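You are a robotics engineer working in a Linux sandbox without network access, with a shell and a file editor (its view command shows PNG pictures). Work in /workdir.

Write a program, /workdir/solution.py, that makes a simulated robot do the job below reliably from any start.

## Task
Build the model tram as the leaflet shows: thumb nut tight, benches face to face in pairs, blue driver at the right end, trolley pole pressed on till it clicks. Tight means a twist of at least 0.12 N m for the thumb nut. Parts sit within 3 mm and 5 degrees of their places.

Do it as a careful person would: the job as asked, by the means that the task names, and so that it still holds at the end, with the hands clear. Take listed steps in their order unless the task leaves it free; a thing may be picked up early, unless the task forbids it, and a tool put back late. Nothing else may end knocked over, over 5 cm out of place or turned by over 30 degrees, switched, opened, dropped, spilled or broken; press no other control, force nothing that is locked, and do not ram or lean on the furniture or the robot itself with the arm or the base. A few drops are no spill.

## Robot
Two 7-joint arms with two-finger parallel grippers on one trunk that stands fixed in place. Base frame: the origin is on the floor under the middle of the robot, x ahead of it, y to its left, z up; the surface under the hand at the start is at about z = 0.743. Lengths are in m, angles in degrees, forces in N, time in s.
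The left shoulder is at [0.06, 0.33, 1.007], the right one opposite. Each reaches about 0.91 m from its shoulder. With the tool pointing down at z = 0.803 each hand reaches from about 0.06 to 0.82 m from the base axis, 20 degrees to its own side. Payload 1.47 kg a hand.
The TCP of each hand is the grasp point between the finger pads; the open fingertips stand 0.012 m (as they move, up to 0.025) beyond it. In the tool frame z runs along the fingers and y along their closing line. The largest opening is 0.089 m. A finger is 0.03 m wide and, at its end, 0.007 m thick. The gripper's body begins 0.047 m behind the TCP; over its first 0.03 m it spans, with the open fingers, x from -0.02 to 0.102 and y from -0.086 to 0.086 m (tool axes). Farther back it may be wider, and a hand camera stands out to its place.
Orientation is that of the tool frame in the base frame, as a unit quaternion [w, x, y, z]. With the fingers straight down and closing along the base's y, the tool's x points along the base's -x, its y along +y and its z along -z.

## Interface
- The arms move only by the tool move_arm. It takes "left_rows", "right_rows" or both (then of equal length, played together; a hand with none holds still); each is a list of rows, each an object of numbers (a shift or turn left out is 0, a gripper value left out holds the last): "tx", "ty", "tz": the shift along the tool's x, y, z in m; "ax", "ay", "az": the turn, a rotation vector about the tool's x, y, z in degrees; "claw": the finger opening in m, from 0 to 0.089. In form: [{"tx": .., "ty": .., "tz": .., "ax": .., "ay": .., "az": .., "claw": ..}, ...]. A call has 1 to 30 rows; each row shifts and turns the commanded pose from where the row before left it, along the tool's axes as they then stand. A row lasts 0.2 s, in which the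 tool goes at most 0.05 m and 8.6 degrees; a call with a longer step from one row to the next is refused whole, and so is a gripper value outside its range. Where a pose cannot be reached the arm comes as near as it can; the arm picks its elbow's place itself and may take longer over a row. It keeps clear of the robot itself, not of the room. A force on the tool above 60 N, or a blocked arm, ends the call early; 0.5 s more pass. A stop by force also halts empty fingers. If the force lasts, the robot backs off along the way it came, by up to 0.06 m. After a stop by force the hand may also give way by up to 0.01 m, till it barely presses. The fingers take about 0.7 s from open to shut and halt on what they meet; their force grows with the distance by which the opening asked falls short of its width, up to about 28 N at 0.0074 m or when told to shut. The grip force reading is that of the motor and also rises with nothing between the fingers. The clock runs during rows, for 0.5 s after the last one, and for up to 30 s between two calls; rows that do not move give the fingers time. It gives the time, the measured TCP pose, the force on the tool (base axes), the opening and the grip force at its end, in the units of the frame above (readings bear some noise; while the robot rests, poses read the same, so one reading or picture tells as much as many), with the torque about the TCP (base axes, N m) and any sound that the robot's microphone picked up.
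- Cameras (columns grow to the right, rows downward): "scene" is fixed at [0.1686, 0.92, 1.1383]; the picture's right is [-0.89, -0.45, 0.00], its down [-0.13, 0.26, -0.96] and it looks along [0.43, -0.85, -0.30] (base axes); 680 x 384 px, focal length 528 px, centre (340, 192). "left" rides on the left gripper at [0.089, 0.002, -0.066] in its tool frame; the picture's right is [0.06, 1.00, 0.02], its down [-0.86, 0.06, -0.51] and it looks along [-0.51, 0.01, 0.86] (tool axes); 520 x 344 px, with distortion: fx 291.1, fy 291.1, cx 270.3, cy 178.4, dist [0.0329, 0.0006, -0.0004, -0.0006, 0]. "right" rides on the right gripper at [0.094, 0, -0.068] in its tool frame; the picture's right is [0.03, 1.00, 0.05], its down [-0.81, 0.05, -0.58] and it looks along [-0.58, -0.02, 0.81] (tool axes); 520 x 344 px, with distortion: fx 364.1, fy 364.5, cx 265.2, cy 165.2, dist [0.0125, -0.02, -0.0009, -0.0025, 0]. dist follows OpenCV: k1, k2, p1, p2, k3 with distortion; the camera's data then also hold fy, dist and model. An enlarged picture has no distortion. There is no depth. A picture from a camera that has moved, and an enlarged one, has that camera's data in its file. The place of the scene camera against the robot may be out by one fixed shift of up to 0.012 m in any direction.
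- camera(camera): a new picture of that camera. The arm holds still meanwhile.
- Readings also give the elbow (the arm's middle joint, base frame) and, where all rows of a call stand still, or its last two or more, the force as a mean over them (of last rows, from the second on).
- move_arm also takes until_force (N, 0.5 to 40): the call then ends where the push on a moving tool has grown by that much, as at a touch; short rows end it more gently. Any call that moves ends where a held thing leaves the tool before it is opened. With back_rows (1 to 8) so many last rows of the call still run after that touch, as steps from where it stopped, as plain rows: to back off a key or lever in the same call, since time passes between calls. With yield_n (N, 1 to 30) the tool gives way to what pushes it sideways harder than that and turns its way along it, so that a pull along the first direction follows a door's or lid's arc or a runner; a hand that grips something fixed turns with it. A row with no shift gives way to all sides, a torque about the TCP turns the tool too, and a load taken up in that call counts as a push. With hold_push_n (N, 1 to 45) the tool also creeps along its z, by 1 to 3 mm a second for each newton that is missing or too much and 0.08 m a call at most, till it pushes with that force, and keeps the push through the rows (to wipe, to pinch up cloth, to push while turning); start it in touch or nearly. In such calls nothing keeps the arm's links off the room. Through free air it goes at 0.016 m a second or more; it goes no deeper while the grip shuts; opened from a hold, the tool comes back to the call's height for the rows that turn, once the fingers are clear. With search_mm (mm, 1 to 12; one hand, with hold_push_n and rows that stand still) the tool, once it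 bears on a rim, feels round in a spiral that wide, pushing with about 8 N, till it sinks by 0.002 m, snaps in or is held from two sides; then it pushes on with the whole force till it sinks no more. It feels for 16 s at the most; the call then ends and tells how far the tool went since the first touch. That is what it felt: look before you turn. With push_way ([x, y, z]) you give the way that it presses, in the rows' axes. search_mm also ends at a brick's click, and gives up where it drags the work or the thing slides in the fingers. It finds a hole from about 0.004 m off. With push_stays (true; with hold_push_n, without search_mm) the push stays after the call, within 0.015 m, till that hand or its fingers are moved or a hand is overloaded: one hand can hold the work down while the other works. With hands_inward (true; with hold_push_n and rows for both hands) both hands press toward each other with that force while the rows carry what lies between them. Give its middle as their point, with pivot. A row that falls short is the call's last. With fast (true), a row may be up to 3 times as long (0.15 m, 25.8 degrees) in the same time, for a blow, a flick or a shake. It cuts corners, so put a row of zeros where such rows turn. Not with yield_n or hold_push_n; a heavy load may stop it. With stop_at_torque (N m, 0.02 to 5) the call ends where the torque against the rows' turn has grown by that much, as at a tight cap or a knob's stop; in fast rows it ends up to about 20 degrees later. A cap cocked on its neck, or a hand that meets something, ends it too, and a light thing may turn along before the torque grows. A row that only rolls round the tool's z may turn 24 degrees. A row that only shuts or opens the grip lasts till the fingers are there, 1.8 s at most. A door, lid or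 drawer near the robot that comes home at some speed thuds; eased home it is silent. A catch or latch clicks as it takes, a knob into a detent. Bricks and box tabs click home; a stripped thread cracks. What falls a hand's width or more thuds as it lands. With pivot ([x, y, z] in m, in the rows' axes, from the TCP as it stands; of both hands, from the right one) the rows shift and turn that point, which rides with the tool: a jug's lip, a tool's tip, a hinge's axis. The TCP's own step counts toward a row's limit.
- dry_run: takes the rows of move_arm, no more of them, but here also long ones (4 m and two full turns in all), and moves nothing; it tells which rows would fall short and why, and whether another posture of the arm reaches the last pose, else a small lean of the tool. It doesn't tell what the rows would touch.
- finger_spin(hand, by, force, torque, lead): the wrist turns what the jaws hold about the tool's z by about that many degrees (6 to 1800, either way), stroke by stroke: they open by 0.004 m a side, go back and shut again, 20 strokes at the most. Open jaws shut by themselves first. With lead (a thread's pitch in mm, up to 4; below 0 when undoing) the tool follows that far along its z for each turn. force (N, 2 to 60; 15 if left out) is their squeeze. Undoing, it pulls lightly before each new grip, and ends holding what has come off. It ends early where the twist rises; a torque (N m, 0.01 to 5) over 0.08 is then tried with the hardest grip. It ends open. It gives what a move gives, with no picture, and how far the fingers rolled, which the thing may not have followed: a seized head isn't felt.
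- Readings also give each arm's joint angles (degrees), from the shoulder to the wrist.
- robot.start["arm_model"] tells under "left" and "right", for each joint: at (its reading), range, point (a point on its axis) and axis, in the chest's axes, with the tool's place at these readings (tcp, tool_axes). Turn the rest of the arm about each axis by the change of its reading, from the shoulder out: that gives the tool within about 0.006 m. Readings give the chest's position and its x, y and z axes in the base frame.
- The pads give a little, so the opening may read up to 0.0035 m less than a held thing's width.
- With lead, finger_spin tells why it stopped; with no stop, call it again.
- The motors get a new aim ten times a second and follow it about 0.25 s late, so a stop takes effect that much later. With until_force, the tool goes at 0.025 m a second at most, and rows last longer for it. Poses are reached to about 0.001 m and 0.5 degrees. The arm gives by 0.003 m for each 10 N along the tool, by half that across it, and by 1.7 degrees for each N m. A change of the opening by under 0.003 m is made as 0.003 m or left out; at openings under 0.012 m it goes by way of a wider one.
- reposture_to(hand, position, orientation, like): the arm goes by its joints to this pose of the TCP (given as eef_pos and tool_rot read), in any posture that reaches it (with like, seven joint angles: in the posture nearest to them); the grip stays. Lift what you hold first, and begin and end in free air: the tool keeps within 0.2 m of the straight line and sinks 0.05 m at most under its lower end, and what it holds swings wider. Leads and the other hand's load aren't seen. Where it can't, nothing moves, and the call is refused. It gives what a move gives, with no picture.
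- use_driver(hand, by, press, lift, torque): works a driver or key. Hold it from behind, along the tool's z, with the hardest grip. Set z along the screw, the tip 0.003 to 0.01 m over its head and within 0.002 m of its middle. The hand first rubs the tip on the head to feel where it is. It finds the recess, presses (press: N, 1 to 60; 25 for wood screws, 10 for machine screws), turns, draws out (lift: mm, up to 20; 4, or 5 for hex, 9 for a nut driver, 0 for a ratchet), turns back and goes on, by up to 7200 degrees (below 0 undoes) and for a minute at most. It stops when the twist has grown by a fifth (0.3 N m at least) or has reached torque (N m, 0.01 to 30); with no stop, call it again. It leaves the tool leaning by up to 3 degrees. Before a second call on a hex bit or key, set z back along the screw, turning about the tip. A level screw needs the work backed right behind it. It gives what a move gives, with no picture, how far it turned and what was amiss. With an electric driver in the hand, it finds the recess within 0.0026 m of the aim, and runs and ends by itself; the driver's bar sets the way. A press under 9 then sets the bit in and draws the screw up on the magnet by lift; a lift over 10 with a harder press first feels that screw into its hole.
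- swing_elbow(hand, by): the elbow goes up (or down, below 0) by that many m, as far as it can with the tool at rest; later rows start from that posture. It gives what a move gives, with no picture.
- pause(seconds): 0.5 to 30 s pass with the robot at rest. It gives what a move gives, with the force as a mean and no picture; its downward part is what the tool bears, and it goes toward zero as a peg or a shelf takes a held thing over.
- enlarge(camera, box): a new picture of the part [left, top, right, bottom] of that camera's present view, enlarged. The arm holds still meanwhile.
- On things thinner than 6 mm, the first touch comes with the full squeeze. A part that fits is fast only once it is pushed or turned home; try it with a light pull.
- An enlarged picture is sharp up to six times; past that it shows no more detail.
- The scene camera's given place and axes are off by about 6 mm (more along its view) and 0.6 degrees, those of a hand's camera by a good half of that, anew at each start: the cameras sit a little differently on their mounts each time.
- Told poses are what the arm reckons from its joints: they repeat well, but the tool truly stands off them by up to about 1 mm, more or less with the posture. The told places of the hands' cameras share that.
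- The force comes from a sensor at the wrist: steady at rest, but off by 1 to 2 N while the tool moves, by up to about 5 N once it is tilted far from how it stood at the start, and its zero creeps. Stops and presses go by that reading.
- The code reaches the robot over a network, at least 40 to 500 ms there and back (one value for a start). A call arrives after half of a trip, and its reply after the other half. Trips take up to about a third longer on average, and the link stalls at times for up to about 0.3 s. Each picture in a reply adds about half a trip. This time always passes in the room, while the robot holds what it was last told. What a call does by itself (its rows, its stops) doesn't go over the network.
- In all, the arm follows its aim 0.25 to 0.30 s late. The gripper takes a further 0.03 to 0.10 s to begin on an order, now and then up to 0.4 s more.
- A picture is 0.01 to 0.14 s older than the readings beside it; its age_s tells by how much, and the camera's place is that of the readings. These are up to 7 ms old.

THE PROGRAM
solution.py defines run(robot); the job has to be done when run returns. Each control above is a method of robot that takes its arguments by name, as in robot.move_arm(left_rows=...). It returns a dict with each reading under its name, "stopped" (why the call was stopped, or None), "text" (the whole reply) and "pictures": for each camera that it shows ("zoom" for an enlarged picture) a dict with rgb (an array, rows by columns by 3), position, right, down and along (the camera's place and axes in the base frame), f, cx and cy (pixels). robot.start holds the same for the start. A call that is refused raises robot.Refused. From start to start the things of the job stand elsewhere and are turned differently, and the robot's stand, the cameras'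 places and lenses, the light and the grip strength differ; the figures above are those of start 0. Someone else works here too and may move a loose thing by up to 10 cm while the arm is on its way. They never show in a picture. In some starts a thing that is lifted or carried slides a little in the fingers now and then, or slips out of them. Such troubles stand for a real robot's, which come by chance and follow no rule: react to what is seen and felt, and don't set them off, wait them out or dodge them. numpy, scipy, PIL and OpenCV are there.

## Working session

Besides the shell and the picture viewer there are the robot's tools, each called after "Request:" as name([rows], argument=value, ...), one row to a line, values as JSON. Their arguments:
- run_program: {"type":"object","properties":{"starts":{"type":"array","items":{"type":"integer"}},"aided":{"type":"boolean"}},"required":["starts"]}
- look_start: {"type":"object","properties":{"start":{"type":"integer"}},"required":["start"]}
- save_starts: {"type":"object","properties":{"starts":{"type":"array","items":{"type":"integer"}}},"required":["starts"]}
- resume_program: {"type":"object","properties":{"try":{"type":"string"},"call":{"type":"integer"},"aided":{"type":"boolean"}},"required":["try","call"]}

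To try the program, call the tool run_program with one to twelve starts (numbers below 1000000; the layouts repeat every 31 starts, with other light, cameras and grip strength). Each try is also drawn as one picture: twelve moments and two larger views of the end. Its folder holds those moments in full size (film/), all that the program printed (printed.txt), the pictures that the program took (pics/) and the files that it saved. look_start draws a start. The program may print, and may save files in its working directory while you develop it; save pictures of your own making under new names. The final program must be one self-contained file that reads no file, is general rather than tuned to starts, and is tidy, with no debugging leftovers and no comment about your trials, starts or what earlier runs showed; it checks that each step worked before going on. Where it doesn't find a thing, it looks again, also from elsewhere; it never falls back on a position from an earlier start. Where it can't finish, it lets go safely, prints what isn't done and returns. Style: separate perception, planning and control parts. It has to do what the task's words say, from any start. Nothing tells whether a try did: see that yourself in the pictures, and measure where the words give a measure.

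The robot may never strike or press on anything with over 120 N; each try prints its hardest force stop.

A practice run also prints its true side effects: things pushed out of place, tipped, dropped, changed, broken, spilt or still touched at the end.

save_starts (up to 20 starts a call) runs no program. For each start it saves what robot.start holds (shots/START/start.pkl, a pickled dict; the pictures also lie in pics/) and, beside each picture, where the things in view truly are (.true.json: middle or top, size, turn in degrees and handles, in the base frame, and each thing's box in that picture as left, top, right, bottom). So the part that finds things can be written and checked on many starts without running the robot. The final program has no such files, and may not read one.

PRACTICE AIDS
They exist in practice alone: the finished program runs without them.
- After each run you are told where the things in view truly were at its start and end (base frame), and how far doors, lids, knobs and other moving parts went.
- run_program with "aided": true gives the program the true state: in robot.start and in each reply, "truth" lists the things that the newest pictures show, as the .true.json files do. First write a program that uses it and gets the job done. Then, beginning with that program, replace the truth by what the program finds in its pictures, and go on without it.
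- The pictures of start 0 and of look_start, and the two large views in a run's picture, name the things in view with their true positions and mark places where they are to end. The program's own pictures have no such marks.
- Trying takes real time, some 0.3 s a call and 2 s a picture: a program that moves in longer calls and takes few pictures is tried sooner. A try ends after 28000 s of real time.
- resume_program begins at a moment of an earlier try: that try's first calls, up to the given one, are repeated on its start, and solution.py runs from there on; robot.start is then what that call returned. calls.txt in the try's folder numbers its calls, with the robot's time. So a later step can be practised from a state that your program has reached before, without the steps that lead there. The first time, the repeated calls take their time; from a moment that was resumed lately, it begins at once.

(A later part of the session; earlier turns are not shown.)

```bash
cd /workdir && ls -la . src dev runs shots | head -150
```

```text
.:
total 44
drwxr-xr-x  8 agent agent 4096 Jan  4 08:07 .
drwxr-xr-x 22 root  root  4096 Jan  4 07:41 ..
drwxr-xr-x  3 agent agent 4096 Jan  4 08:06 dev
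drwxr-xr-x  2 agent agent 4096 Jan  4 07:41 pics
drwxr-xr-x  8 agent agent 4096 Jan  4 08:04 runs
drwxr-xr-x 41 agent agent 4096 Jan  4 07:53 shots
-rw-r--r--  1 agent agent 7425 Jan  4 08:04 solution.py
drwxr-xr-x  2 agent agent 4096 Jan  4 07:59 src
drwxr-xr-x  3 agent agent 4096 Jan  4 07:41 start0

dev:
total 68
drwxr-xr-x 3 agent agent 4096 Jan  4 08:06 .
drwxr-xr-x 8 agent agent 4096 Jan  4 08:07 ..
-rw-r--r-- 1 agent agent 3905 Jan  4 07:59 ba.py
-rw-r--r-- 1 agent agent 4254 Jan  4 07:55 base0.py
-rw-r--r-- 1 agent agent  293 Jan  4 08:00 corr4.pkl
-rw-r--r-- 1 agent agent 1596 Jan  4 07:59 lib.py
-rw-r--r-- 1 agent agent 4849 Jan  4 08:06 models0.py
-rw-r--r-- 1 agent agent  836 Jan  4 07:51 mont.py
-rw-r--r-- 1 agent agent  535 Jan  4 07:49 montage.py
-rw-r--r-- 1 agent agent 1610 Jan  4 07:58 ortho.py
-rw-r--r-- 1 agent agent  864 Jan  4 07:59 t1.py
-rw-r--r-- 1 agent agent 1272 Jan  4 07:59 t2.py
-rw-r--r-- 1 agent agent 2918 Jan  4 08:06 t3.py
-rw-r--r-- 1 agent agent  243 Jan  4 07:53 truth.py
drwxr-xr-x 2 agent agent 4096 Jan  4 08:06 v

runs:
total 32
drwxr-xr-x 8 agent agent 4096 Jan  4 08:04 .
drwxr-xr-x 8 agent agent 4096 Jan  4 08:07 ..
drwxr-xr-x 4 agent agent 4096 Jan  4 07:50 003_start0
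drwxr-xr-x 4 agent agent 4096 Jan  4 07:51 004_start0
drwxr-xr-x 4 agent agent 4096 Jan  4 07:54 006_start0
drwxr-xr-x 4 agent agent 4096 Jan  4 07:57 007_start4
drwxr-xr-x 4 agent agent 4096 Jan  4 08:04 008_start4
drwxr-xr-x 4 agent agent 4096 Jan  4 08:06 009_start4

shots:
total 164
drwxr-xr-x 41 agent agent 4096 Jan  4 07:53 .
drwxr-xr-x  8 agent agent 4096 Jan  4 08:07 ..
drwxr-xr-x  3 agent agent 4096 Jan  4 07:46 0
drwxr-xr-x  3 agent agent 4096 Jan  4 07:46 1
drwxr-xr-x  3 agent agent 4096 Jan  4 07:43 10
drwxr-xr-x  3 agent agent 4096 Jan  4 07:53 1000
drwxr-xr-x  3 agent agent 4096 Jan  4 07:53 1001
drwxr-xr-x  3 agent agent 4096 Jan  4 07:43 11
drwxr-xr-x  3 agent agent 4096 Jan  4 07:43 12
drwxr-xr-x  3 agent agent 4096 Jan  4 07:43 13
drwxr-xr-x  3 agent agent 4096 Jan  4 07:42 14
drwxr-xr-x  3 agent agent 4096 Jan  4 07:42 15
drwxr-xr-x  3 agent agent 4096 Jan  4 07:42 16
drwxr-xr-x  3 agent agent 4096 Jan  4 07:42 17
drwxr-xr-x  3 agent agent 4096 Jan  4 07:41 18
drwxr-xr-x  3 agent agent 4096 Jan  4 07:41 19
drwxr-xr-x  3 agent agent 4096 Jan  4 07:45 2
drwxr-xr-x  3 agent agent 4096 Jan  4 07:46 20
drwxr-xr-x  3 agent agent 4096 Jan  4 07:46 21
drwxr-xr-x  3 agent agent 4096 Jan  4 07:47 22
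drwxr-xr-x  3 agent agent 4096 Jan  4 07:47 23
drwxr-xr-x  3 agent agent 4096 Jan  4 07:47 24
drwxr-xr-x  3 agent agent 4096 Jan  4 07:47 25
drwxr-xr-x  3 agent agent 4096 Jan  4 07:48 26
drwxr-xr-x  3 agent agent 4096 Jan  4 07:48 27
drwxr-xr-x  3 agent agent 4096 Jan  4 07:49 28
drwxr-xr-x  3 agent agent 4096 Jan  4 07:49 29
drwxr-xr-x  3 agent agent 4096 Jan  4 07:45 3
drwxr-xr-x  3 agent agent 4096 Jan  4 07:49 30
drwxr-xr-x  3 agent agent 4096 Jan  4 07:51 31
drwxr-xr-x  3 agent agent 4096 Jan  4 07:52 32
drwxr-xr-x  3 agent agent 4096 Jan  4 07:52 33
drwxr-xr-x  3 agent agent 4096 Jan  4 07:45 4
drwxr-xr-x  3 agent agent 4096 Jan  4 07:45 5
drwxr-xr-x  3 agent agent 4096 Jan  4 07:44 6
drwxr-xr-x  3 agent agent 4096 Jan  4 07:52 62
drwxr-xr-x  3 agent agent 4096 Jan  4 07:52 63
drwxr-xr-x  3 agent agent 4096 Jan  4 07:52 64
drwxr-xr-x  3 agent agent 4096 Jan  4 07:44 7
drwxr-xr-x  3 agent agent 4096 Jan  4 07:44 8
drwxr-xr-x  3 agent agent 4096 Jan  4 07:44 9

src:
total 28
drwxr-xr-x 2 agent agent  4096 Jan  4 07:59 .
drwxr-xr-x 8 agent agent  4096 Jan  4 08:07 ..
-rw-r--r-- 1 agent agent  8153 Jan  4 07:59 a_geometry.py
-rw-r--r-- 1 agent agent 10350 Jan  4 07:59 c_fit.py
```

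```bash
cd /workdir && cat src/a_geometry.py src/c_fit.py
```

```text
"""Builds the model tram of the leaflet with two arms and their hand cameras.

Lengths are in mm and angles in degrees; poses are 4 x 4 matrices in the base frame.
The parts: geometry, the kit's shapes, perception, planning, control, and the job itself.
"""
import itertools

import cv2
import numpy as np
from scipy.optimize import least_squares
from scipy.spatial import ConvexHull
from scipy.spatial.transform import Rotation


# ======================================================================================
# Geometry
# ======================================================================================

X, Y, Z = np.eye(3)


def shift(x=0.0, y=0.0, z=0.0):
    pose = np.eye(4)
    pose[:3, 3] = x, y, z
    return pose


def turn(rotvec):
    pose = np.eye(4)
    pose[:3, :3] = cv2.Rodrigues(np.radians(np.asarray(rotvec, float)))[0]
    return pose


def rotvec_of(pose):
    return Rotation.from_matrix(pose[:3, :3]).as_rotvec(degrees=True)


def inv(pose):
    out = np.eye(4)
    out[:3, :3] = pose[:3, :3].T
    out[:3, 3] = -pose[:3, 3] @ pose[:3, :3]
    return out


def apply(pose, points):
    return np.asarray(points, float) @ pose[:3, :3].T + pose[:3, 3]


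def nudge(pose, step, about=None):
    """The pose shifted by step[:3] and turned by step[3:] (outer axes) about a point."""
    about = pose[:3, 3] if about is None else about
    return shift(*(about + step[:3])) @ turn(step[3:]) @ shift(*-about) @ pose


def gap(pose, origin, point=(0, 0, 0)):
    """The step that takes origin to pose, turning about a point that rides on them."""
    return np.r_[apply(pose, point) - apply(origin, point), rotvec_of(pose @ inv(origin))]


def norm(v):
    return np.linalg.norm(v, axis=-1)


def unit(v):
    return v / np.maximum(norm(v), 1e-12)[..., None]


def wrap(angle):
    return (angle + 180.0) % 360.0 - 180.0


def heading(v):
    return np.degrees(np.arctan2(v[1], v[0]))


def angle_between(a, b):
    return np.degrees(np.arccos(np.clip(unit(a) @ unit(b), -1, 1)))


def swing(a, b):
    """The rotation vector that turns direction a into direction b."""
    axis = np.cross(a, b)
    if norm(axis) < 1e-9:
        axis = np.cross(a, X if abs(a[0]) < 0.9 else Y)
    return unit(axis) * angle_between(a, b)


class Solid:
    """A convex piece of a shape; without a paint it is cut out of the other pieces."""

    def __init__(self, points, paint):
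        self.points, self.paint = np.asarray(points, float), paint

    def moved(self, pose):
        return Solid(apply(pose, self.points), self.paint)

    def faces_and_edges(self):
        hull = ConvexHull(self.points)
        same = np.abs(hull.equations[:, None] - hull.equations[None]).max(2) < 1e-6
        kept, face = np.unique(same.argmax(1), return_inverse=True)
        edges = [(*np.delete(corners, k), face[i], face[j])
                 for i, (corners, others) in enumerate(zip(hull.simplices, hull.neighbors))
                 for k, j in enumerate(others) if face[i] < face[j]]
        return hull.equations[kept], np.array(edges)


def span(extent):
    return (-extent / 2, extent / 2) if np.isscalar(extent) else extent


def block(xs, ys, zs, paint=None, at=(0, 0)):
    """A box; each extent is a (from, to) pair or a centred size."""
    return Solid(np.array(list(itertools.product(span(xs), span(ys), span(zs)))) + (*at, 0), paint)


def lathe(profile, paint=None, at=(0, 0), sides=16):
    """A round piece about z from (diameter, z) pairs."""
    a = np.arange(sides) * 2 * np.pi / sides
    ring = np.c_[np.cos(a), np.sin(a), 0 * a] * np.pi / sides / np.sin(np.pi / sides) / 2
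    return Solid(np.vstack([ring * d + (*at, z) for d, z in profile]), paint)


def rod(diameter, zs, paint=None, at=(0, 0), sides=16):
    return lathe([(diameter, z) for z in span(zs)], paint, at, sides)


class Shape:
    """A rigid thing made of convex pieces: it can be hit by rays and knows its edges."""

    def __init__(self, solids):
        self.solids = solids = sorted(solids, key=lambda s: s.paint is None)
        self.paints = np.array([PAINT[s.paint] for s in solids if s.paint])
        planes, edges = zip(*[s.faces_and_edges() for s in solids])
        self.first = np.cumsum([0] + [len(p) for p in planes])
        offsets = np.cumsum([0] + [len(s.points) for s in solids])
        self.planes = np.vstack(planes)
        self.vertices = np.vstack([s.points for s in solids])
        self.edges = np.vstack([e + (v, v, f, f) for e, v, f in zip(edges, offsets, self.first)])
        self.hollow = self.edges[:, 2] >= self.first[len(self.paints)]
        self.smooth = (self.planes[self.edges[:, 2], :3] * self.planes[self.edges[:, 3], :3]).sum(1) > 0.85
        points = self.vertices[:offsets[len(self.paints)]]
        self.hull = points[ConvexHull(points).vertices]
        self.low, self.high = points.min(0), points.max(0)
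        self.middle = (self.low + self.high) / 2
        self.radius = norm(self.hull - self.middle).max()

    def cast(self, eye, rays):
        """Distance, surface normal and paint where unit rays from one eye first hit."""
        depth, normal, paint = np.full(len(rays), np.inf), np.zeros((len(rays), 3)), np.zeros(len(rays), int)
        slabs = (np.array([self.low, self.high])[:, None] - eye) / (rays + 1e-12)
        near = np.flatnonzero(np.maximum(slabs.min(0).max(1), 0) < slabs.max(0).min(1))
        if not len(near):
            return depth, normal, paint
        slope = (self.planes[:, :3] @ rays[near].T + 1e-12).astype(np.float32)
        reach = -(self.planes @ np.r_[eye, 1]).astype(np.float32)[:, None] / slope
        entry, leave = np.where(slope < 0, reach, -np.inf), np.where(slope > 0, reach, np.inf)
        ranges = list(zip(self.first, self.first[1:]))
        t_in = np.array([entry[a:b].max(0) for a, b in ranges])
        t_out = np.array([leave[a:b].min(0) for a, b in ranges])
        count = len(self.paints)
        t = t_in[:count]
        for cut in range(count, len(ranges)):
            t = np.where((t > t_in[cut] - 0.01) & (t < t_out[cut]), t_out[cut], t)
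        t = np.where((t < t_out[:count] - 0.01) & (t > 0), t, np.inf)
        best = t.min(0)
        hit = np.isfinite(best)
        plane = (reach[:, hit] == best[hit]).argmax(0)
        depth[near], paint[near] = best, self.paints[t.argmin(0)]
        normal[near[hit]] = self.planes[plane, :3] * -np.sign(slope[plane, np.flatnonzero(hit)])[:, None]
        return depth, normal, paint

    def outline(self, eye):
        """The edges that may show from an eye, as pairs of vertex numbers."""
        facing = (self.planes @ np.r_[eye, 1] > 0)[self.edges[:, 2:]]
        sharp = ~self.smooth & (facing.any(1) | self.hollow)
        return self.edges[sharp | (~self.hollow & (facing[:, 0] != facing[:, 1])), :2]

    def distance(self, points):
        """A lower bound of each point's distance from the pieces, below zero inside."""
        count = len(self.paints)
        planes = self.planes[:self.first[count]]
        height = planes[:, :3] @ points.T + planes[:, 3:]
        return np.min([height[a:b].max(0) for a, b in zip(self.first[:count], self.first[1:])], 0)


class Body:
    """A shape at a pose."""

    def __init__(self, kind, pose, shape=None):
        self.kind, self.pose, self.shape = kind, pose, shape or SHAPES[kind]

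    def at(self, pose):
        return Body(self.kind, pose, self.shape)

    @property
    def middle(self):
        return apply(self.pose, self.shape.middle)

    @property
    def hull(self):
        return apply(self.pose, self.shape.hull)


def cast(bodies, eye, rays):
    """Distance, normal, paint and body number (-1 for none) of each ray's first hit."""
    depth, normal = np.full(len(rays), 1e5), np.tile(Z, (len(rays), 1))
    paint, owner = np.full(len(rays), PAINT['table']), np.full(len(rays), -1)
    for number, body in enumerate(bodies):
        rotation = body.pose[:3, :3]
        d, n, p = body.shape.cast(apply(inv(body.pose), eye), rays @ rotation)
        first = d < depth
        depth[first], normal[first], paint[first], owner[first] = d[first], n[first] @ rotation.T, p[first], number
    return depth, normal, paint, owner


# ======================================================================================
# Perception: fitting known shapes to the edges in pictures
# ======================================================================================

def tint(rgb):
    """Two colour ratios that shading leaves alone and a colour cast only shifts."""
    r, g, b = np.moveaxis(np.log(np.asarray(rgb, np.float32) + 10), -1, 0)
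    return np.stack([r - g, (r + g) / 2 - b], -1)


TINTS = tint(list(COLOURS.values()))
ON_TABLE = np.array([20, 20, 0.01, 0.01, 0.01, 30])
ANY_POSE = np.array([20, 20, 20, 30, 30, 30.0])


class View:
    """A picture without distortion, its camera's pose, and the fingers that stand in it."""

    def __init__(self, picture, pose, fingers=()):
        self.rgb, self.pose, self.fingers = picture['rgb'], pose, list(fingers)
        self.f, self.centre = picture['f'], np.array([picture['cx'], picture['cy']]) - 0.5
        self.size = np.array(self.rgb.shape[1::-1])
        self.soft = cv2.GaussianBlur(self.rgb.astype(np.float32), (0, 0), 0.7)

    @property
    def eye(self):
        return self.pose[:3, 3]

    def project(self, points):
        local = apply(inv(self.pose), points)
        return local[..., :2] / np.maximum(local[..., 2:], 1) * self.f + self.centre

    def rays(self, pixels):
        flat = (np.asarray(pixels) - self.centre) / self.f
        return unit(np.concatenate([flat, np.ones_like(flat[..., :1])], -1) @ self.pose[:3, :3].T)

    def on_level(self, pixels, z):
        rays = self.rays(pixels)
        return self.eye + rays * (z - self.eye[2]) / np.minimum(rays[..., 2:], -1e-3)

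    def shows(self, pixels, margin=0):
        return ((pixels >= margin) & (pixels <= self.size - 1 - margin)).all(-1)

    def sample(self, pixels, image=None):
        pixels = np.asarray(pixels, np.float32)
        return cv2.remap(self.soft if image is None else image, pixels[..., 0], pixels[..., 1],
                         cv2.INTER_LINEAR, borderMode=cv2.BORDER_REPLICATE)

    def pixel_size(self, point):
        return (point - self.eye) @ self.pose[:3, 2] / self.f


class Trace:
    """Points on a body's visible edges, and the picture's edges found across each of them."""

    def __init__(self, view, body, others, reach, count=500):
        self.view, self.pixel = view, max(view.pixel_size(body.middle), 0.02)
        self._pick_points(body, count)
        self._keep_visible(body, others)
        self.reach = int(np.clip(reach / self.pixel, 4, 70))
        if len(self.points):
            self._find_edges()

    def _keep(self, good):
        for name in ('points', 'pixels', 'across', 'source'):
            setattr(self, name, getattr(self, name)[good])

    def _pick_points(self, body, count):
        view, shape = self.view, body.shape
        edges = shape.outline(apply(inv(body.pose), view.eye))
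        ends = view.project(apply(body.pose, shape.vertices[edges]))
        length = np.minimum(norm(ends[:, 1] - ends[:, 0]), 1500)
        total = np.cumsum(length)
        marks = np.arange(1, total[-1], np.clip(total[-1] / (3 * count), 2, 12))
        edge = np.searchsorted(total, marks)
        share = (1 - (total[edge] - marks) / length[edge])[:, None]
        self.source = np.c_[edges[edge], share]
        self.points = shape.vertices[edges[edge, 0]] * (1 - share) + shape.vertices[edges[edge, 1]] * share
        self.pixels = view.project(apply(body.pose, self.points))
        self.across = unit(ends[edge, 1] - ends[edge, 0])[:, ::-1] * (1, -1)
        self._keep(view.shows(self.pixels, 3))

    def _keep_visible(self, body, others):
        view, count = self.view, len(self.points)
        aside = self.across * np.clip(0.25 / self.pixel, 1, 2.5)
        rays = view.rays(np.vstack([self.pixels - aside, self.pixels + aside]))
        depth, normal, paint, owner = (a.reshape(2, count, *a.shape[1:])
                                       for a in cast([body, *others, *view.fingers], view.eye, rays))
        behind = depth - norm(apply(body.pose, self.points) - view.eye)
        slack = 1.2 + 2 * self.pixel
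        seen = ((np.abs(behind) < slack) & (owner == 0)).any(0) & ((behind > -slack) | (owner == 0)).all(0)
        seen &= behind.max(0) > -slack / 2
        painted = paint[0] != paint[1]
        good = seen & (painted | ((normal[0] * normal[1]).sum(1) < 0.8) | (np.ptp(depth, axis=0) > 4))
        self.contrast = (TINTS[paint[1]] - TINTS[paint[0]])[good]
        self.weight = np.where(painted, 1.0, 0.5)[good]
        self._keep(good)

    def _find_edges(self):
        steps = np.arange(-self.reach - 2, self.reach + 3)
        line = self.pixels[:, None] + steps[:, None] * self.across[:, None]
        along = (self.across[:, ::-1] * (1, -1))[:, None]
        colour = np.mean([self.view.sample(line + k * along) for k in (-2, -1, 0, 1, 2)], 0)
        rise = norm(colour[:, 2:] - colour[:, :-2])
        before, here, after = rise[:, :-2], rise[:, 1:-1], rise[:, 2:]
        hue = tint(colour)
        miss = norm(hue[:, 4:] - hue[:, :-4] - 0.85 * self.contrast[:, None])
        agrees = np.exp(-0.5 * (miss / (0.2 + 0.35 * norm(self.contrast))[:, None]) ** 2)
        clear = (here / (3 + 0.06 * colour[:, 2:-2].mean(2))) ** 2
        score = clear / (1 + clear) * (0.1 + 0.9 * agrees) * ((here > before) & (here >= after))
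        place = steps[2:-2] + np.clip((after - before) / np.maximum(4 * here - 2 * before - 2 * after, 1e-6), -.5, .5)
        best = np.argsort(-score, 1)[:, :6]
        self.score, self.offset = np.take_along_axis(score, best, 1), np.take_along_axis(place, best, 1)

    def travel(self, pose):
        """How many pixels each point has moved across its edge with the body at a pose."""
        return ((self.view.project(apply(pose, self.points)) - self.pixels) * self.across).sum(1)

    def slopes(self, pose, about):
        """Each point's travel for a unit step of the body, in each of its six freedoms."""
        points = apply(pose, self.points)
        local = apply(inv(self.view.pose), points)
        pull = np.c_[self.across, -(self.across * local[:, :2]).sum(1) / local[:, 2]] * (self.view.f / local[:, 2:])
        pull = pull @ self.view.pose[:3, :3].T
        return np.c_[pull, np.radians(np.cross(points - about, pull))]

    def match(self, pose, blur):
        """For each point, the way to the edges near it and how much they count."""
        way = self.offset - self.travel(pose)[:, None]
        near = self.score * np.exp(-0.5 * (way / blur) ** 2)
        total = near.sum(1)
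        sharp = near ** 2
        return (sharp * way).sum(1) / (sharp.sum(1) + 1e-12), self.weight * total / (total + 0.25)

    def support(self, pose):
        way = self.offset - self.travel(pose)[:, None]
        blur = max(1.2, 0.25 / self.pixel)
        return (np.minimum(1, self.score * 1.6) * np.exp(-0.5 * (way / blur) ** 2)).max(1)


class Fit:
    """A body's pose as fitted to views; quality is the share of its edges that were found."""

    def __init__(self, body, views, others=(), freedom=ON_TABLE, reach=4.0, axes=np.eye(3)):
        self.body, self.views, self.others = body.at(body.pose), views, others
        self.start, self.axes = body.pose, np.kron(np.eye(2), axes)
        self.freedom = np.asarray(freedom, float)
        self.stiffness = self.axes @ np.diag(self.freedom ** -2) @ self.axes.T
        self.quality, self.count, self.knowledge = 0.0, 0, self.stiffness
        while self._trace(reach):
            if reach > 1.0:
                self._sweep(reach)
            self._settle(reach)
            if reach <= 1.0:
                self._judge()
                break
            reach = max(1.0, reach / 3)

    @property
    def pose(self):
        return self.body.pose

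    def _trace(self, reach):
        traces = [Trace(view, self.body, self.others, 1.3 * reach) for view in self.views]
        self.traces = [t for t in traces if len(t.points) >= 12]
        return bool(self.traces)

    def _sweep(self, reach):
        """Tries many small steps at once and takes the one that lays most edges on edges."""
        limit = np.minimum(2 * self.freedom, np.repeat([reach, min(15, np.degrees(reach / self.body.shape.radius))], 3))
        slopes = [t.slopes(self.pose, self.body.middle) @ self.axes for t in self.traces]
        draws = np.random.default_rng(0).uniform(-1, 1, (1200, 6)) * limit
        draws[0] = 0
        best = np.zeros(6)
        for scale in (1, 0.3):
            steps = np.clip(best + draws * scale, -limit, limit)
            total = np.zeros(len(steps))
            for t, slope in zip(self.traces, slopes):
                some = np.arange(0, len(slope), 1 + len(slope) // 300)
                blur = max(1.0, 0.2 * scale * reach / t.pixel)
                grid = np.arange(-t.reach - 1, t.reach + 2)
                field = (t.score[some, :, None] * np.exp(-0.5 * ((t.offset[some, :, None] - grid) / blur) ** 2)).max(1)
                field[:, [0, -1]] = 0
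                cell = np.clip(np.rint(slope[some] @ steps.T).astype(int) + t.reach + 1, 0, len(grid) - 1)
                total += t.weight[some] @ np.take_along_axis(field, cell, 1) / t.weight[some].sum()
            best = steps[np.argmax(total - 0.004 * ((steps / limit) ** 2).sum(1))]
        self.body.pose = nudge(self.pose, self.axes @ best, self.body.middle)

    def _settle(self, reach):
        for share in (0.3, 0.25, 0.2, 0.15, 0.15, 0.12, 0.12, 0.12):
            middle = self.body.middle
            matrix = self.stiffness.copy()
            pull = -self.stiffness @ gap(self.pose, self.start, self.body.shape.middle)
            for t in self.traces:
                way, weight = t.match(self.pose, max(1.0, share * min(reach, 3) / t.pixel, 0.2 / t.pixel))
                slope = t.slopes(self.pose, middle)
                weight = weight * min(1, 60 / len(way)) / max(0.7, 0.12 / t.pixel) ** 2
                matrix += slope.T @ (slope * weight[:, None])
                pull += slope.T @ (way * weight)
            self.body.pose = nudge(self.pose, np.linalg.solve(matrix, pull), middle)
            self.knowledge = matrix

    def _judge(self):
        found = sum(t.weight @ t.support(self.pose) for t in self.traces)
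        self.quality = found / sum(t.weight.sum() for t in self.traces)
        self.count = sum(len(t.points) for t in self.traces)
```

```bash
cd /workdir && cat dev/models0.py dev/lib.py dev/truth.py dev/base0.py; nproc; free -g; python3 -c "import cv2,numpy,scipy,sys;print(cv2.__version__,numpy.__version__,scipy.__version__,sys.version)"
```

```text
COLOURS = {
    'table': (60, 85, 62), 'red': (140, 38, 35), 'blue': (35, 55, 120), 'brown': (85, 42, 26),
    'yellow': (175, 125, 12), 'cream': (190, 180, 150), 'brass': (140, 102, 22), 'wood': (170, 125, 72),
    'black': (36, 35, 35), 'grey': (100, 100, 100), 'steel': (140, 140, 135), 'cobble': (115, 110, 100),
    'kerb': (65, 60, 55), 'white': (190, 188, 180), 'skin': (190, 150, 115), 'finger': (30, 30, 30),
}
PAINT = {name: number for number, name in enumerate(COLOURS)}
ENDS=(-1,1)
ALONG_Y=turn((-90,0,0)); ALONG_X=turn((0,90,0))
def m_floor(h1=4,h2=8,b1=24,b2=54,bx=16.6,by=24.6,fx=74,fd=12.6,cx=95,cw=22.6,cl=48.6,sy=21,sw=10.6,sl=132.6,px=39,pd=6.6,hd=6.6,W=58):
    s=[block(220,W,(0,h1),'red'),block(220,W,(h1,h2),'wood'),rod(hd,(0,h2))]
    for e in ENDS:
        s+=[block(bx,by,(h1,h2),at=(e*b1,0)),block(bx,by,(h1,h2),at=(e*b2,0)),rod(fd,(h1,h2),at=(e*fx,0)),block(cw,cl,(h1,h2),at=(e*cx,0)),block(sl,sw,(h1,h2),at=(0,e*sy)),rod(pd,(0,h2),at=(e*px,0))]
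    return s
def m_wheelset(d=22,w0=12.5,w1=17.5,a=14,p=4,L=52):
    return [x.moved(shift(z=11)@ALONG_Y) for x in [rod(d,(w0,w1),'black',sides=20),rod(d,(-w1,-w0),'black',sides=20),rod(a,2*w0,'grey'),rod(p,L,'steel')]]
def m_bench(h=13,c=15.5,t=4,H=29,D=16,W=24,cw=23,cd=7.5):
    return [block(D,W,(0,h),'brown'),block((-D/2,-D/2+t),W,(h,H),'brown'),block((-D/2+t,cd),cw,(h,c),'red')]
def m_driver(paint='blue',d=12,h=24,nd=7,nh=28,hd=10,hz=32.5,cd=10.8,c0=35,c1=39,ct=9):
    return [lathe([(d,0),(d,h),(nd,nh)],paint),lathe([(hd*.5,nh),(hd*.87,hz-hd/4),(hd,hz),(hd*.87,c0)],'skin'),lathe([(cd,c0),(ct,c1)],paint)]
def m_box(a=12,b=26,c=16,lw=22,l0=5,l1=14):
    return [block(a,b,(0,c),'red'),block(a+.2,lw,(l0,l1),'white')]
def m_nut(d=20.4,h=12,hole=6.6):
    return [rod(d,(0,h),'brass',sides=12),rod(hole,(0,h))]
def m_cab(t=4,h=28,top=48,H=56,fl=4,D=22,W=48,mx=7.5,mw=4,s0=24,s1=27,lz=16,ld=9,ll=1.5):
    x=D/2;y=W/2
    s=[block(D,W,(0,fl),'yellow'),block((x-t,x),W,(0,h),'yellow'),block((x-t,x),W,(top,H),'cream'),block((x,x+.4),W,(s0,s1),'brown'),rod(ld,(x,x+ll),'brass').moved(shift(z=lz)@ALONG_X)]
    for e in ENDS:
        a=(0,e*(y-t/2))
        s+=[block(D,t,(0,h),'yellow',a),block(D,t,(top,H),'cream',a),block((x-t,x),t,(h,top),'cream',a),block((-x,t-x),t,(h,top),'cream',a),block((x-t,x),mw,(h,top),'cream',(0,e*mx))]
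    return s
def m_side(t=4,h=28,top=48,H=56,L=132,pw=4,pitch=21.33,s0=24,s1=27,oy=0,fw=10,fh=4):
    a=(0,oy)
    return [block(132,fw,(0,fh),'yellow'),block(L,t,(fh,h),'yellow',a),block(L,t,(top,H),'cream',a),block(L,(-t/2-.4,0),(s0,s1),'brown',a)]+[block(pw,t,(h,top),'cream',(k*pitch,oy)) for k in range(-3,4)]
def m_truck(h=21,t=4,w=5,px=39,pd=6,H=26,L=108,W=50,hd=6.6,ph=24.5,pt=4):
    s=[block(L,W,(h-t,h),'black'),rod(hd,(h-t,h))]
    for e in ENDS: s+=[block(L,w,(0,h-t),'black',(0,e*(W-w)/2)),rod(pd,(h,ph),'black',(e*px,0)),lathe([(pd,ph),(pt,H)],'steel',(e*px,0))]
    return s
def m_plinth(h=12,ry=15,rw=2.6,rh=14,bx=26,by=20,bh=39,pd=6,H=64,L=260,W=110,wx=32,c0=5.2,c1=11,c2=14,ch=22,cw=6):
    s=[block(L,W,(0,h-.01),'kerb'),block(L,W,(h-.02,h),'cobble'),block(bx,by,(h,bh),'black'),lathe([(pd,bh),(pd,H-1.5),(4,H)],'steel')]
    for e in ENDS:
        s+=[block(L,rw,(h,rh),'kerb',(0,e*ry))]
        for f in ENDS:
            for g in ENDS:
                s+=[Solid([(f*wx+g*x,e*ry+k*cw/2,z) for x,z in((c0,h),(c0,rh),(c1,ch),(c2,ch),(c2,h)) for k in ENDS],'black')]
    return s
def m_roof(z0=4,z1=13,L=224,W=56,px=94,pw=12.6,pl=26.6,pz=8,cl=136,cw=29,z2=20,tl=139.3,tw=32.3,z3=22.5,sd=6,H=31,ul=203,uw=39,uc=1.5):
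    return [Solid(np.vstack([block(ul,uw,(uc,z0)).points,block(ul-2*uc,uw-2*uc,(0,1)).points]),'grey'),block(L,W,(z0,z1),'grey'),block(cl,cw,(z1,z2),'cream'),block(tl,tw,(z2,z3),'grey'),lathe([(sd,z3),(sd,H-1.5),(4,H)],'brass')]+[block(pw,pl,(pz,z1),at=(e*px,0)) for e in ENDS]
def m_pole(d=22,h=14,hole=6.4,z0=14,ang=30,L=72,rd=2.6,wd=6,ww=3):
    arm=shift(z=z0)@turn((0,-(90-ang),0))
    return [rod(d,(0,h),'black',sides=20),rod(hole,(0,9)),rod(rd,(0,L),'brass',sides=12).moved(arm),rod(wd,ww,'brass',sides=12).moved(arm@shift(z=L)@ALONG_Y)]
def m_pad(a=40,b=50,h=6,pd=6,H=14):
    return [block(a,b,(0,h),'wood'),rod(pd,(h,H),'wood')]
def m_rack(a=150,b=70,h=8):
    return [block(a,b,(0,h),'wood')]+[block(132.6,10.6,(4,h),at=(0,e*22)) for e in ENDS]
def m_fingers(o=24,tip=12.5,W=30,pt=2,t=7,L=37,bw=16,bt=13,bs=8,pw=28,c=2):
    z=tip-42.04+np.sqrt(54.7**2-(o/2-9.4)**2); y=o/2
    s=[block(pw,(y,y+pt),(z-L+1,z-1),'finger'),Solid(np.vstack([block(W,(y+pt,y+t),(z-L,z-c)).points,block(W-2*c,(y+pt,y+t),(z-L+1,z)).points]),'finger'),block(bw,(y+t,y+bt),(z-L-8,z-bs),'finger')]
    return s+[x.moved(turn((0,0,180))) for x in s]
MAKERS={k[2:]:v for k,v in list(globals().items()) if k.startswith('m_')}
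SHAPES={k:Shape(v()) for k,v in MAKERS.items()}
SHAPES['passenger']=Shape(m_driver('red'))
import sys, pickle, glob, time, os
np_files=os.environ.get('SRC')
def _load(files):
    for f in files: exec(compile(open(f).read(),f,'exec'),globals())
if os.path.exists('/workdir/src/b_kit.py') and not os.environ.get('M0'): _load(sorted(glob.glob('/workdir/src/*.py')))
else: _load(['/workdir/src/a_geometry.py','/workdir/dev/models0.py','/workdir/src/c_fit.py'])
np.set_printoptions(precision=2,suppress=True,linewidth=200)
def campose(pic):
    P=np.eye(4); U,_,Vt=np.linalg.svd(np.array([pic['right'],pic['down'],pic['along']]).T); P[:3,:3]=U@Vt; P[:3,3]=np.array(pic['position'])*1000; return P
def overlay(view,bodies,others=(),scale=2,text=''):
    im=(255*(view.rgb[...,::-1]/255.)**.6).astype('u1'); im=cv2.resize(im,None,fx=scale,fy=scale,interpolation=cv2.INTER_CUBIC)
    for b in bodies:
        fing=view.fingers; view.fingers=[f for f in fing if f is not b]
        t=Trace(view,b,[o for o in [*bodies,*others] if o is not b],1.3); view.fingers=fing
        if not len(t.points): continue
        s=t.support(b.pose)
        for p,q in zip(t.pixels,s):
            x,y=np.rint((p+.5)*scale-.5).astype(int); im[y:y+1+(scale>1),x:x+1+(scale>1)]=(0,255,0) if q>.5 else (255,0,255)
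    cv2.putText(im,text,(3,12),0,0.45,(0,255,255),1)
    return im
def sheet(ims,cols,name='a'):
    H=max(i.shape[0] for i in ims); W=max(i.shape[1] for i in ims)
    ims=[np.pad(i,((0,H-i.shape[0]),(0,W-i.shape[1]),(0,0))) for i in ims]
    while len(ims)%cols: ims.append(ims[0]*0)
    cv2.imwrite('/workdir/dev/v/'+name+'.png',np.vstack([np.hstack(ims[i:i+cols]) for i in range(0,len(ims),cols)]))
import json
def truth(s):
    th={}
    for c in ['scene','left','right']:
        for t in json.load(open(f'/workdir/shots/{s}/pics/000_{c}.true.json'))['things']:
            th[(t['name'],tuple(t['centre']))]=t
    return list(th.values())
import numpy as np, cv2, pickle, json
from scipy.spatial.transform import Rotation as Rot

def qR(q): return Rot.from_quat([q[1],q[2],q[3],q[0]]).as_matrix()
def Rq(R):
    q=Rot.from_matrix(R).as_quat(); return [float(q[3]),float(q[0]),float(q[1]),float(q[2])]
def Rz(d): return Rot.from_euler('z',d,degrees=True).as_matrix()
def Ry(d): return Rot.from_euler('y',d,degrees=True).as_matrix()
def Rx(d): return Rot.from_euler('x',d,degrees=True).as_matrix()
DOWN=np.diag([-1.,1,-1])
class B:
    def __init__(s,robot):
        s.r=robot; s.last=robot.start; s.n=0
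        s.cmd={h:s.pose(h) for h in('left','right')}
    def pose(s,h): return np.array(s.last[h+'_eef_pos']),qR(s.last[h+'_tool_rot'])
    def go(s,h,p,R,claw=None,step=0.045,**kw):
        p0,R0=s.cmd[h]; p=np.array(p,float)
        rv=Rot.from_matrix(R0.T@R).as_rotvec()
        n=int(max(1,np.ceil(np.linalg.norm(p-p0)/step),np.ceil(np.degrees(np.linalg.norm(rv))/8)))
        rows=[]
        for i in range(n):
            Ri=R0@Rot.from_rotvec(rv*i/n).as_matrix()
            t=Ri.T@(p-p0)/n; a=np.degrees(rv)/n
            r=dict(tx=t[0],ty=t[1],tz=t[2],ax=a[0],ay=a[1],az=a[2])
            r={k:float(v) for k,v in r.items()}
            if claw is not None: r['claw']=claw
            rows.append(r)
        for i in range(0,n,30):
            s.last=s.r.move_arm(**{h+'_rows':rows[i:i+30]},**kw)
            if s.last['stopped']: print('STOP',s.last['stopped']); break
        pp,RR=s.pose(h)
        e=np.linalg.norm(pp-p)
        s.cmd[h]=(p,R) if e<0.003 and not s.last['stopped'] else (pp,RR)
        e>0.003 and print('go',h,np.round(p,4),'err',np.round((pp-p)*1000,2),np.round(np.degrees(Rot.from_matrix(R.T@RR).as_rotvec()),2))
        return s.last
    def save(s,name,pic):
        pickle.dump(pic,open(name+'.pkl','wb'))
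SH={'left':np.array([.06,.33,1.007]),'right':np.array([.06,-.33,1.007])}
def camR(pic): return np.array([pic['right'],pic['down'],pic['along']]).T
def proj(pic,P,pos=None,R=None):
    pos=pic['position'] if pos is None else pos; R=camR(pic) if R is None else R
    c=(np.atleast_2d(P)-pos)@R
    K=np.array([[pic['f'],0,pic['cx']],[0,pic.get('fy',pic['f']),pic['cy']],[0,0,1]])
    return cv2.projectPoints(c,np.zeros(3),np.zeros(3),K,np.array(pic.get('dist',np.zeros(5)),float))[0][:,0]
def back(pic,uv,z):
    K=np.array([[pic['f'],0,pic['cx']],[0,pic.get('fy',pic['f']),pic['cy']],[0,0,1]])
    n=cv2.undistortPoints(np.array([[uv]],float),K,np.array(pic.get('dist',np.zeros(5)),float))[0,0]
    d=camR(pic)@[n[0],n[1],1]
    return pic['position']+d*(z-pic['position'][2])/d[2]
def wrap(a): return (a+180)%360-180
class V(B):
    def __init__(s,robot):
        B.__init__(s,robot); s.mount={}; s.yaw={'left':0,'right':0}
        for h in s.cmd:
            p,R=s.cmd[h]; pic=robot.start['pictures'][h]
            s.mount[h]=(R.T@(pic['position']-p),R.T@camR(pic))
    def goyaw(s,h,p,yaw,tilt=0,claw=None):
        # yaw unwrapped so joint 7 stays inside its range
        d=np.array(p)-SH[h]; c=np.degrees(np.arctan2(d[1],d[0]))+(180 if h=='left' else 180)
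        yaw=c+wrap(yaw-c)
        if h=='right': yaw-=360
        y0=s.yaw[h]; p0=s.cmd[h][0]
        n=int(abs(yaw-y0)//120)+1
        for i in range(1,n+1):
            s.go(h,p0+(np.array(p)-p0)*i/n,Rz(y0+(yaw-y0)*i/n)@Ry(tilt)@DOWN,claw=claw)
        s.yaw[h]=yaw
    def shot(s,h,name,P,rad):
        p,R=s.pose(h); mp,mR=s.mount[h]; pic=s.r.start['pictures'][h]
        cp,cR=p+R@mp,R@mR
        u,v=proj(pic,P,cp,cR)[0]; hh=max(rad/((P-cp)@cR[:,2])*pic['f'],29); hw=hh*520/344
        box=[int(max(0,u-hw)),int(max(0,v-hh)),int(min(520,u+hw)),int(min(344,v+hh))]
        r=s.r.enlarge(camera=h,box=box)
        z=r['pictures']['zoom']; z['tool']=(p,R); z['hand']=h; z['truth']=r.get('truth'); z['box']=box; z['open']=s.last[h+'_opening']; z['joints']=s.last[h+'_joint angles']
        s.save(name,z); cv2.imwrite(name+'.png',z['rgb'][...,::-1])
    def view(s,h,name,P,rad,yaw,tilt,dist=0.22,zmin=0.87):
        P=np.array(P,float)
        R=Rz(yaw)@Ry(tilt)@DOWN; mp,mR=s.mount[h]
        ray=R@mR@np.array([0,-0.2,1]); ray/=np.linalg.norm(ray)
        p=P-ray*dist-R@mp
        if p[2]<zmin: p=p+ray*(zmin-p[2])/ray[2]
        s.goyaw(h,p,yaw,tilt)
        s.shot(h,name,P,rad)
2
               total        used        free      shared  buff/cache   available
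Mem:               3           0           3           0           0           3
Swap:              0           0           0
4.12.0 2.3.5 1.16.1 3.13.15 (main, Aug  5 2026, 12:25:43) [GCC 15.3.0]
```

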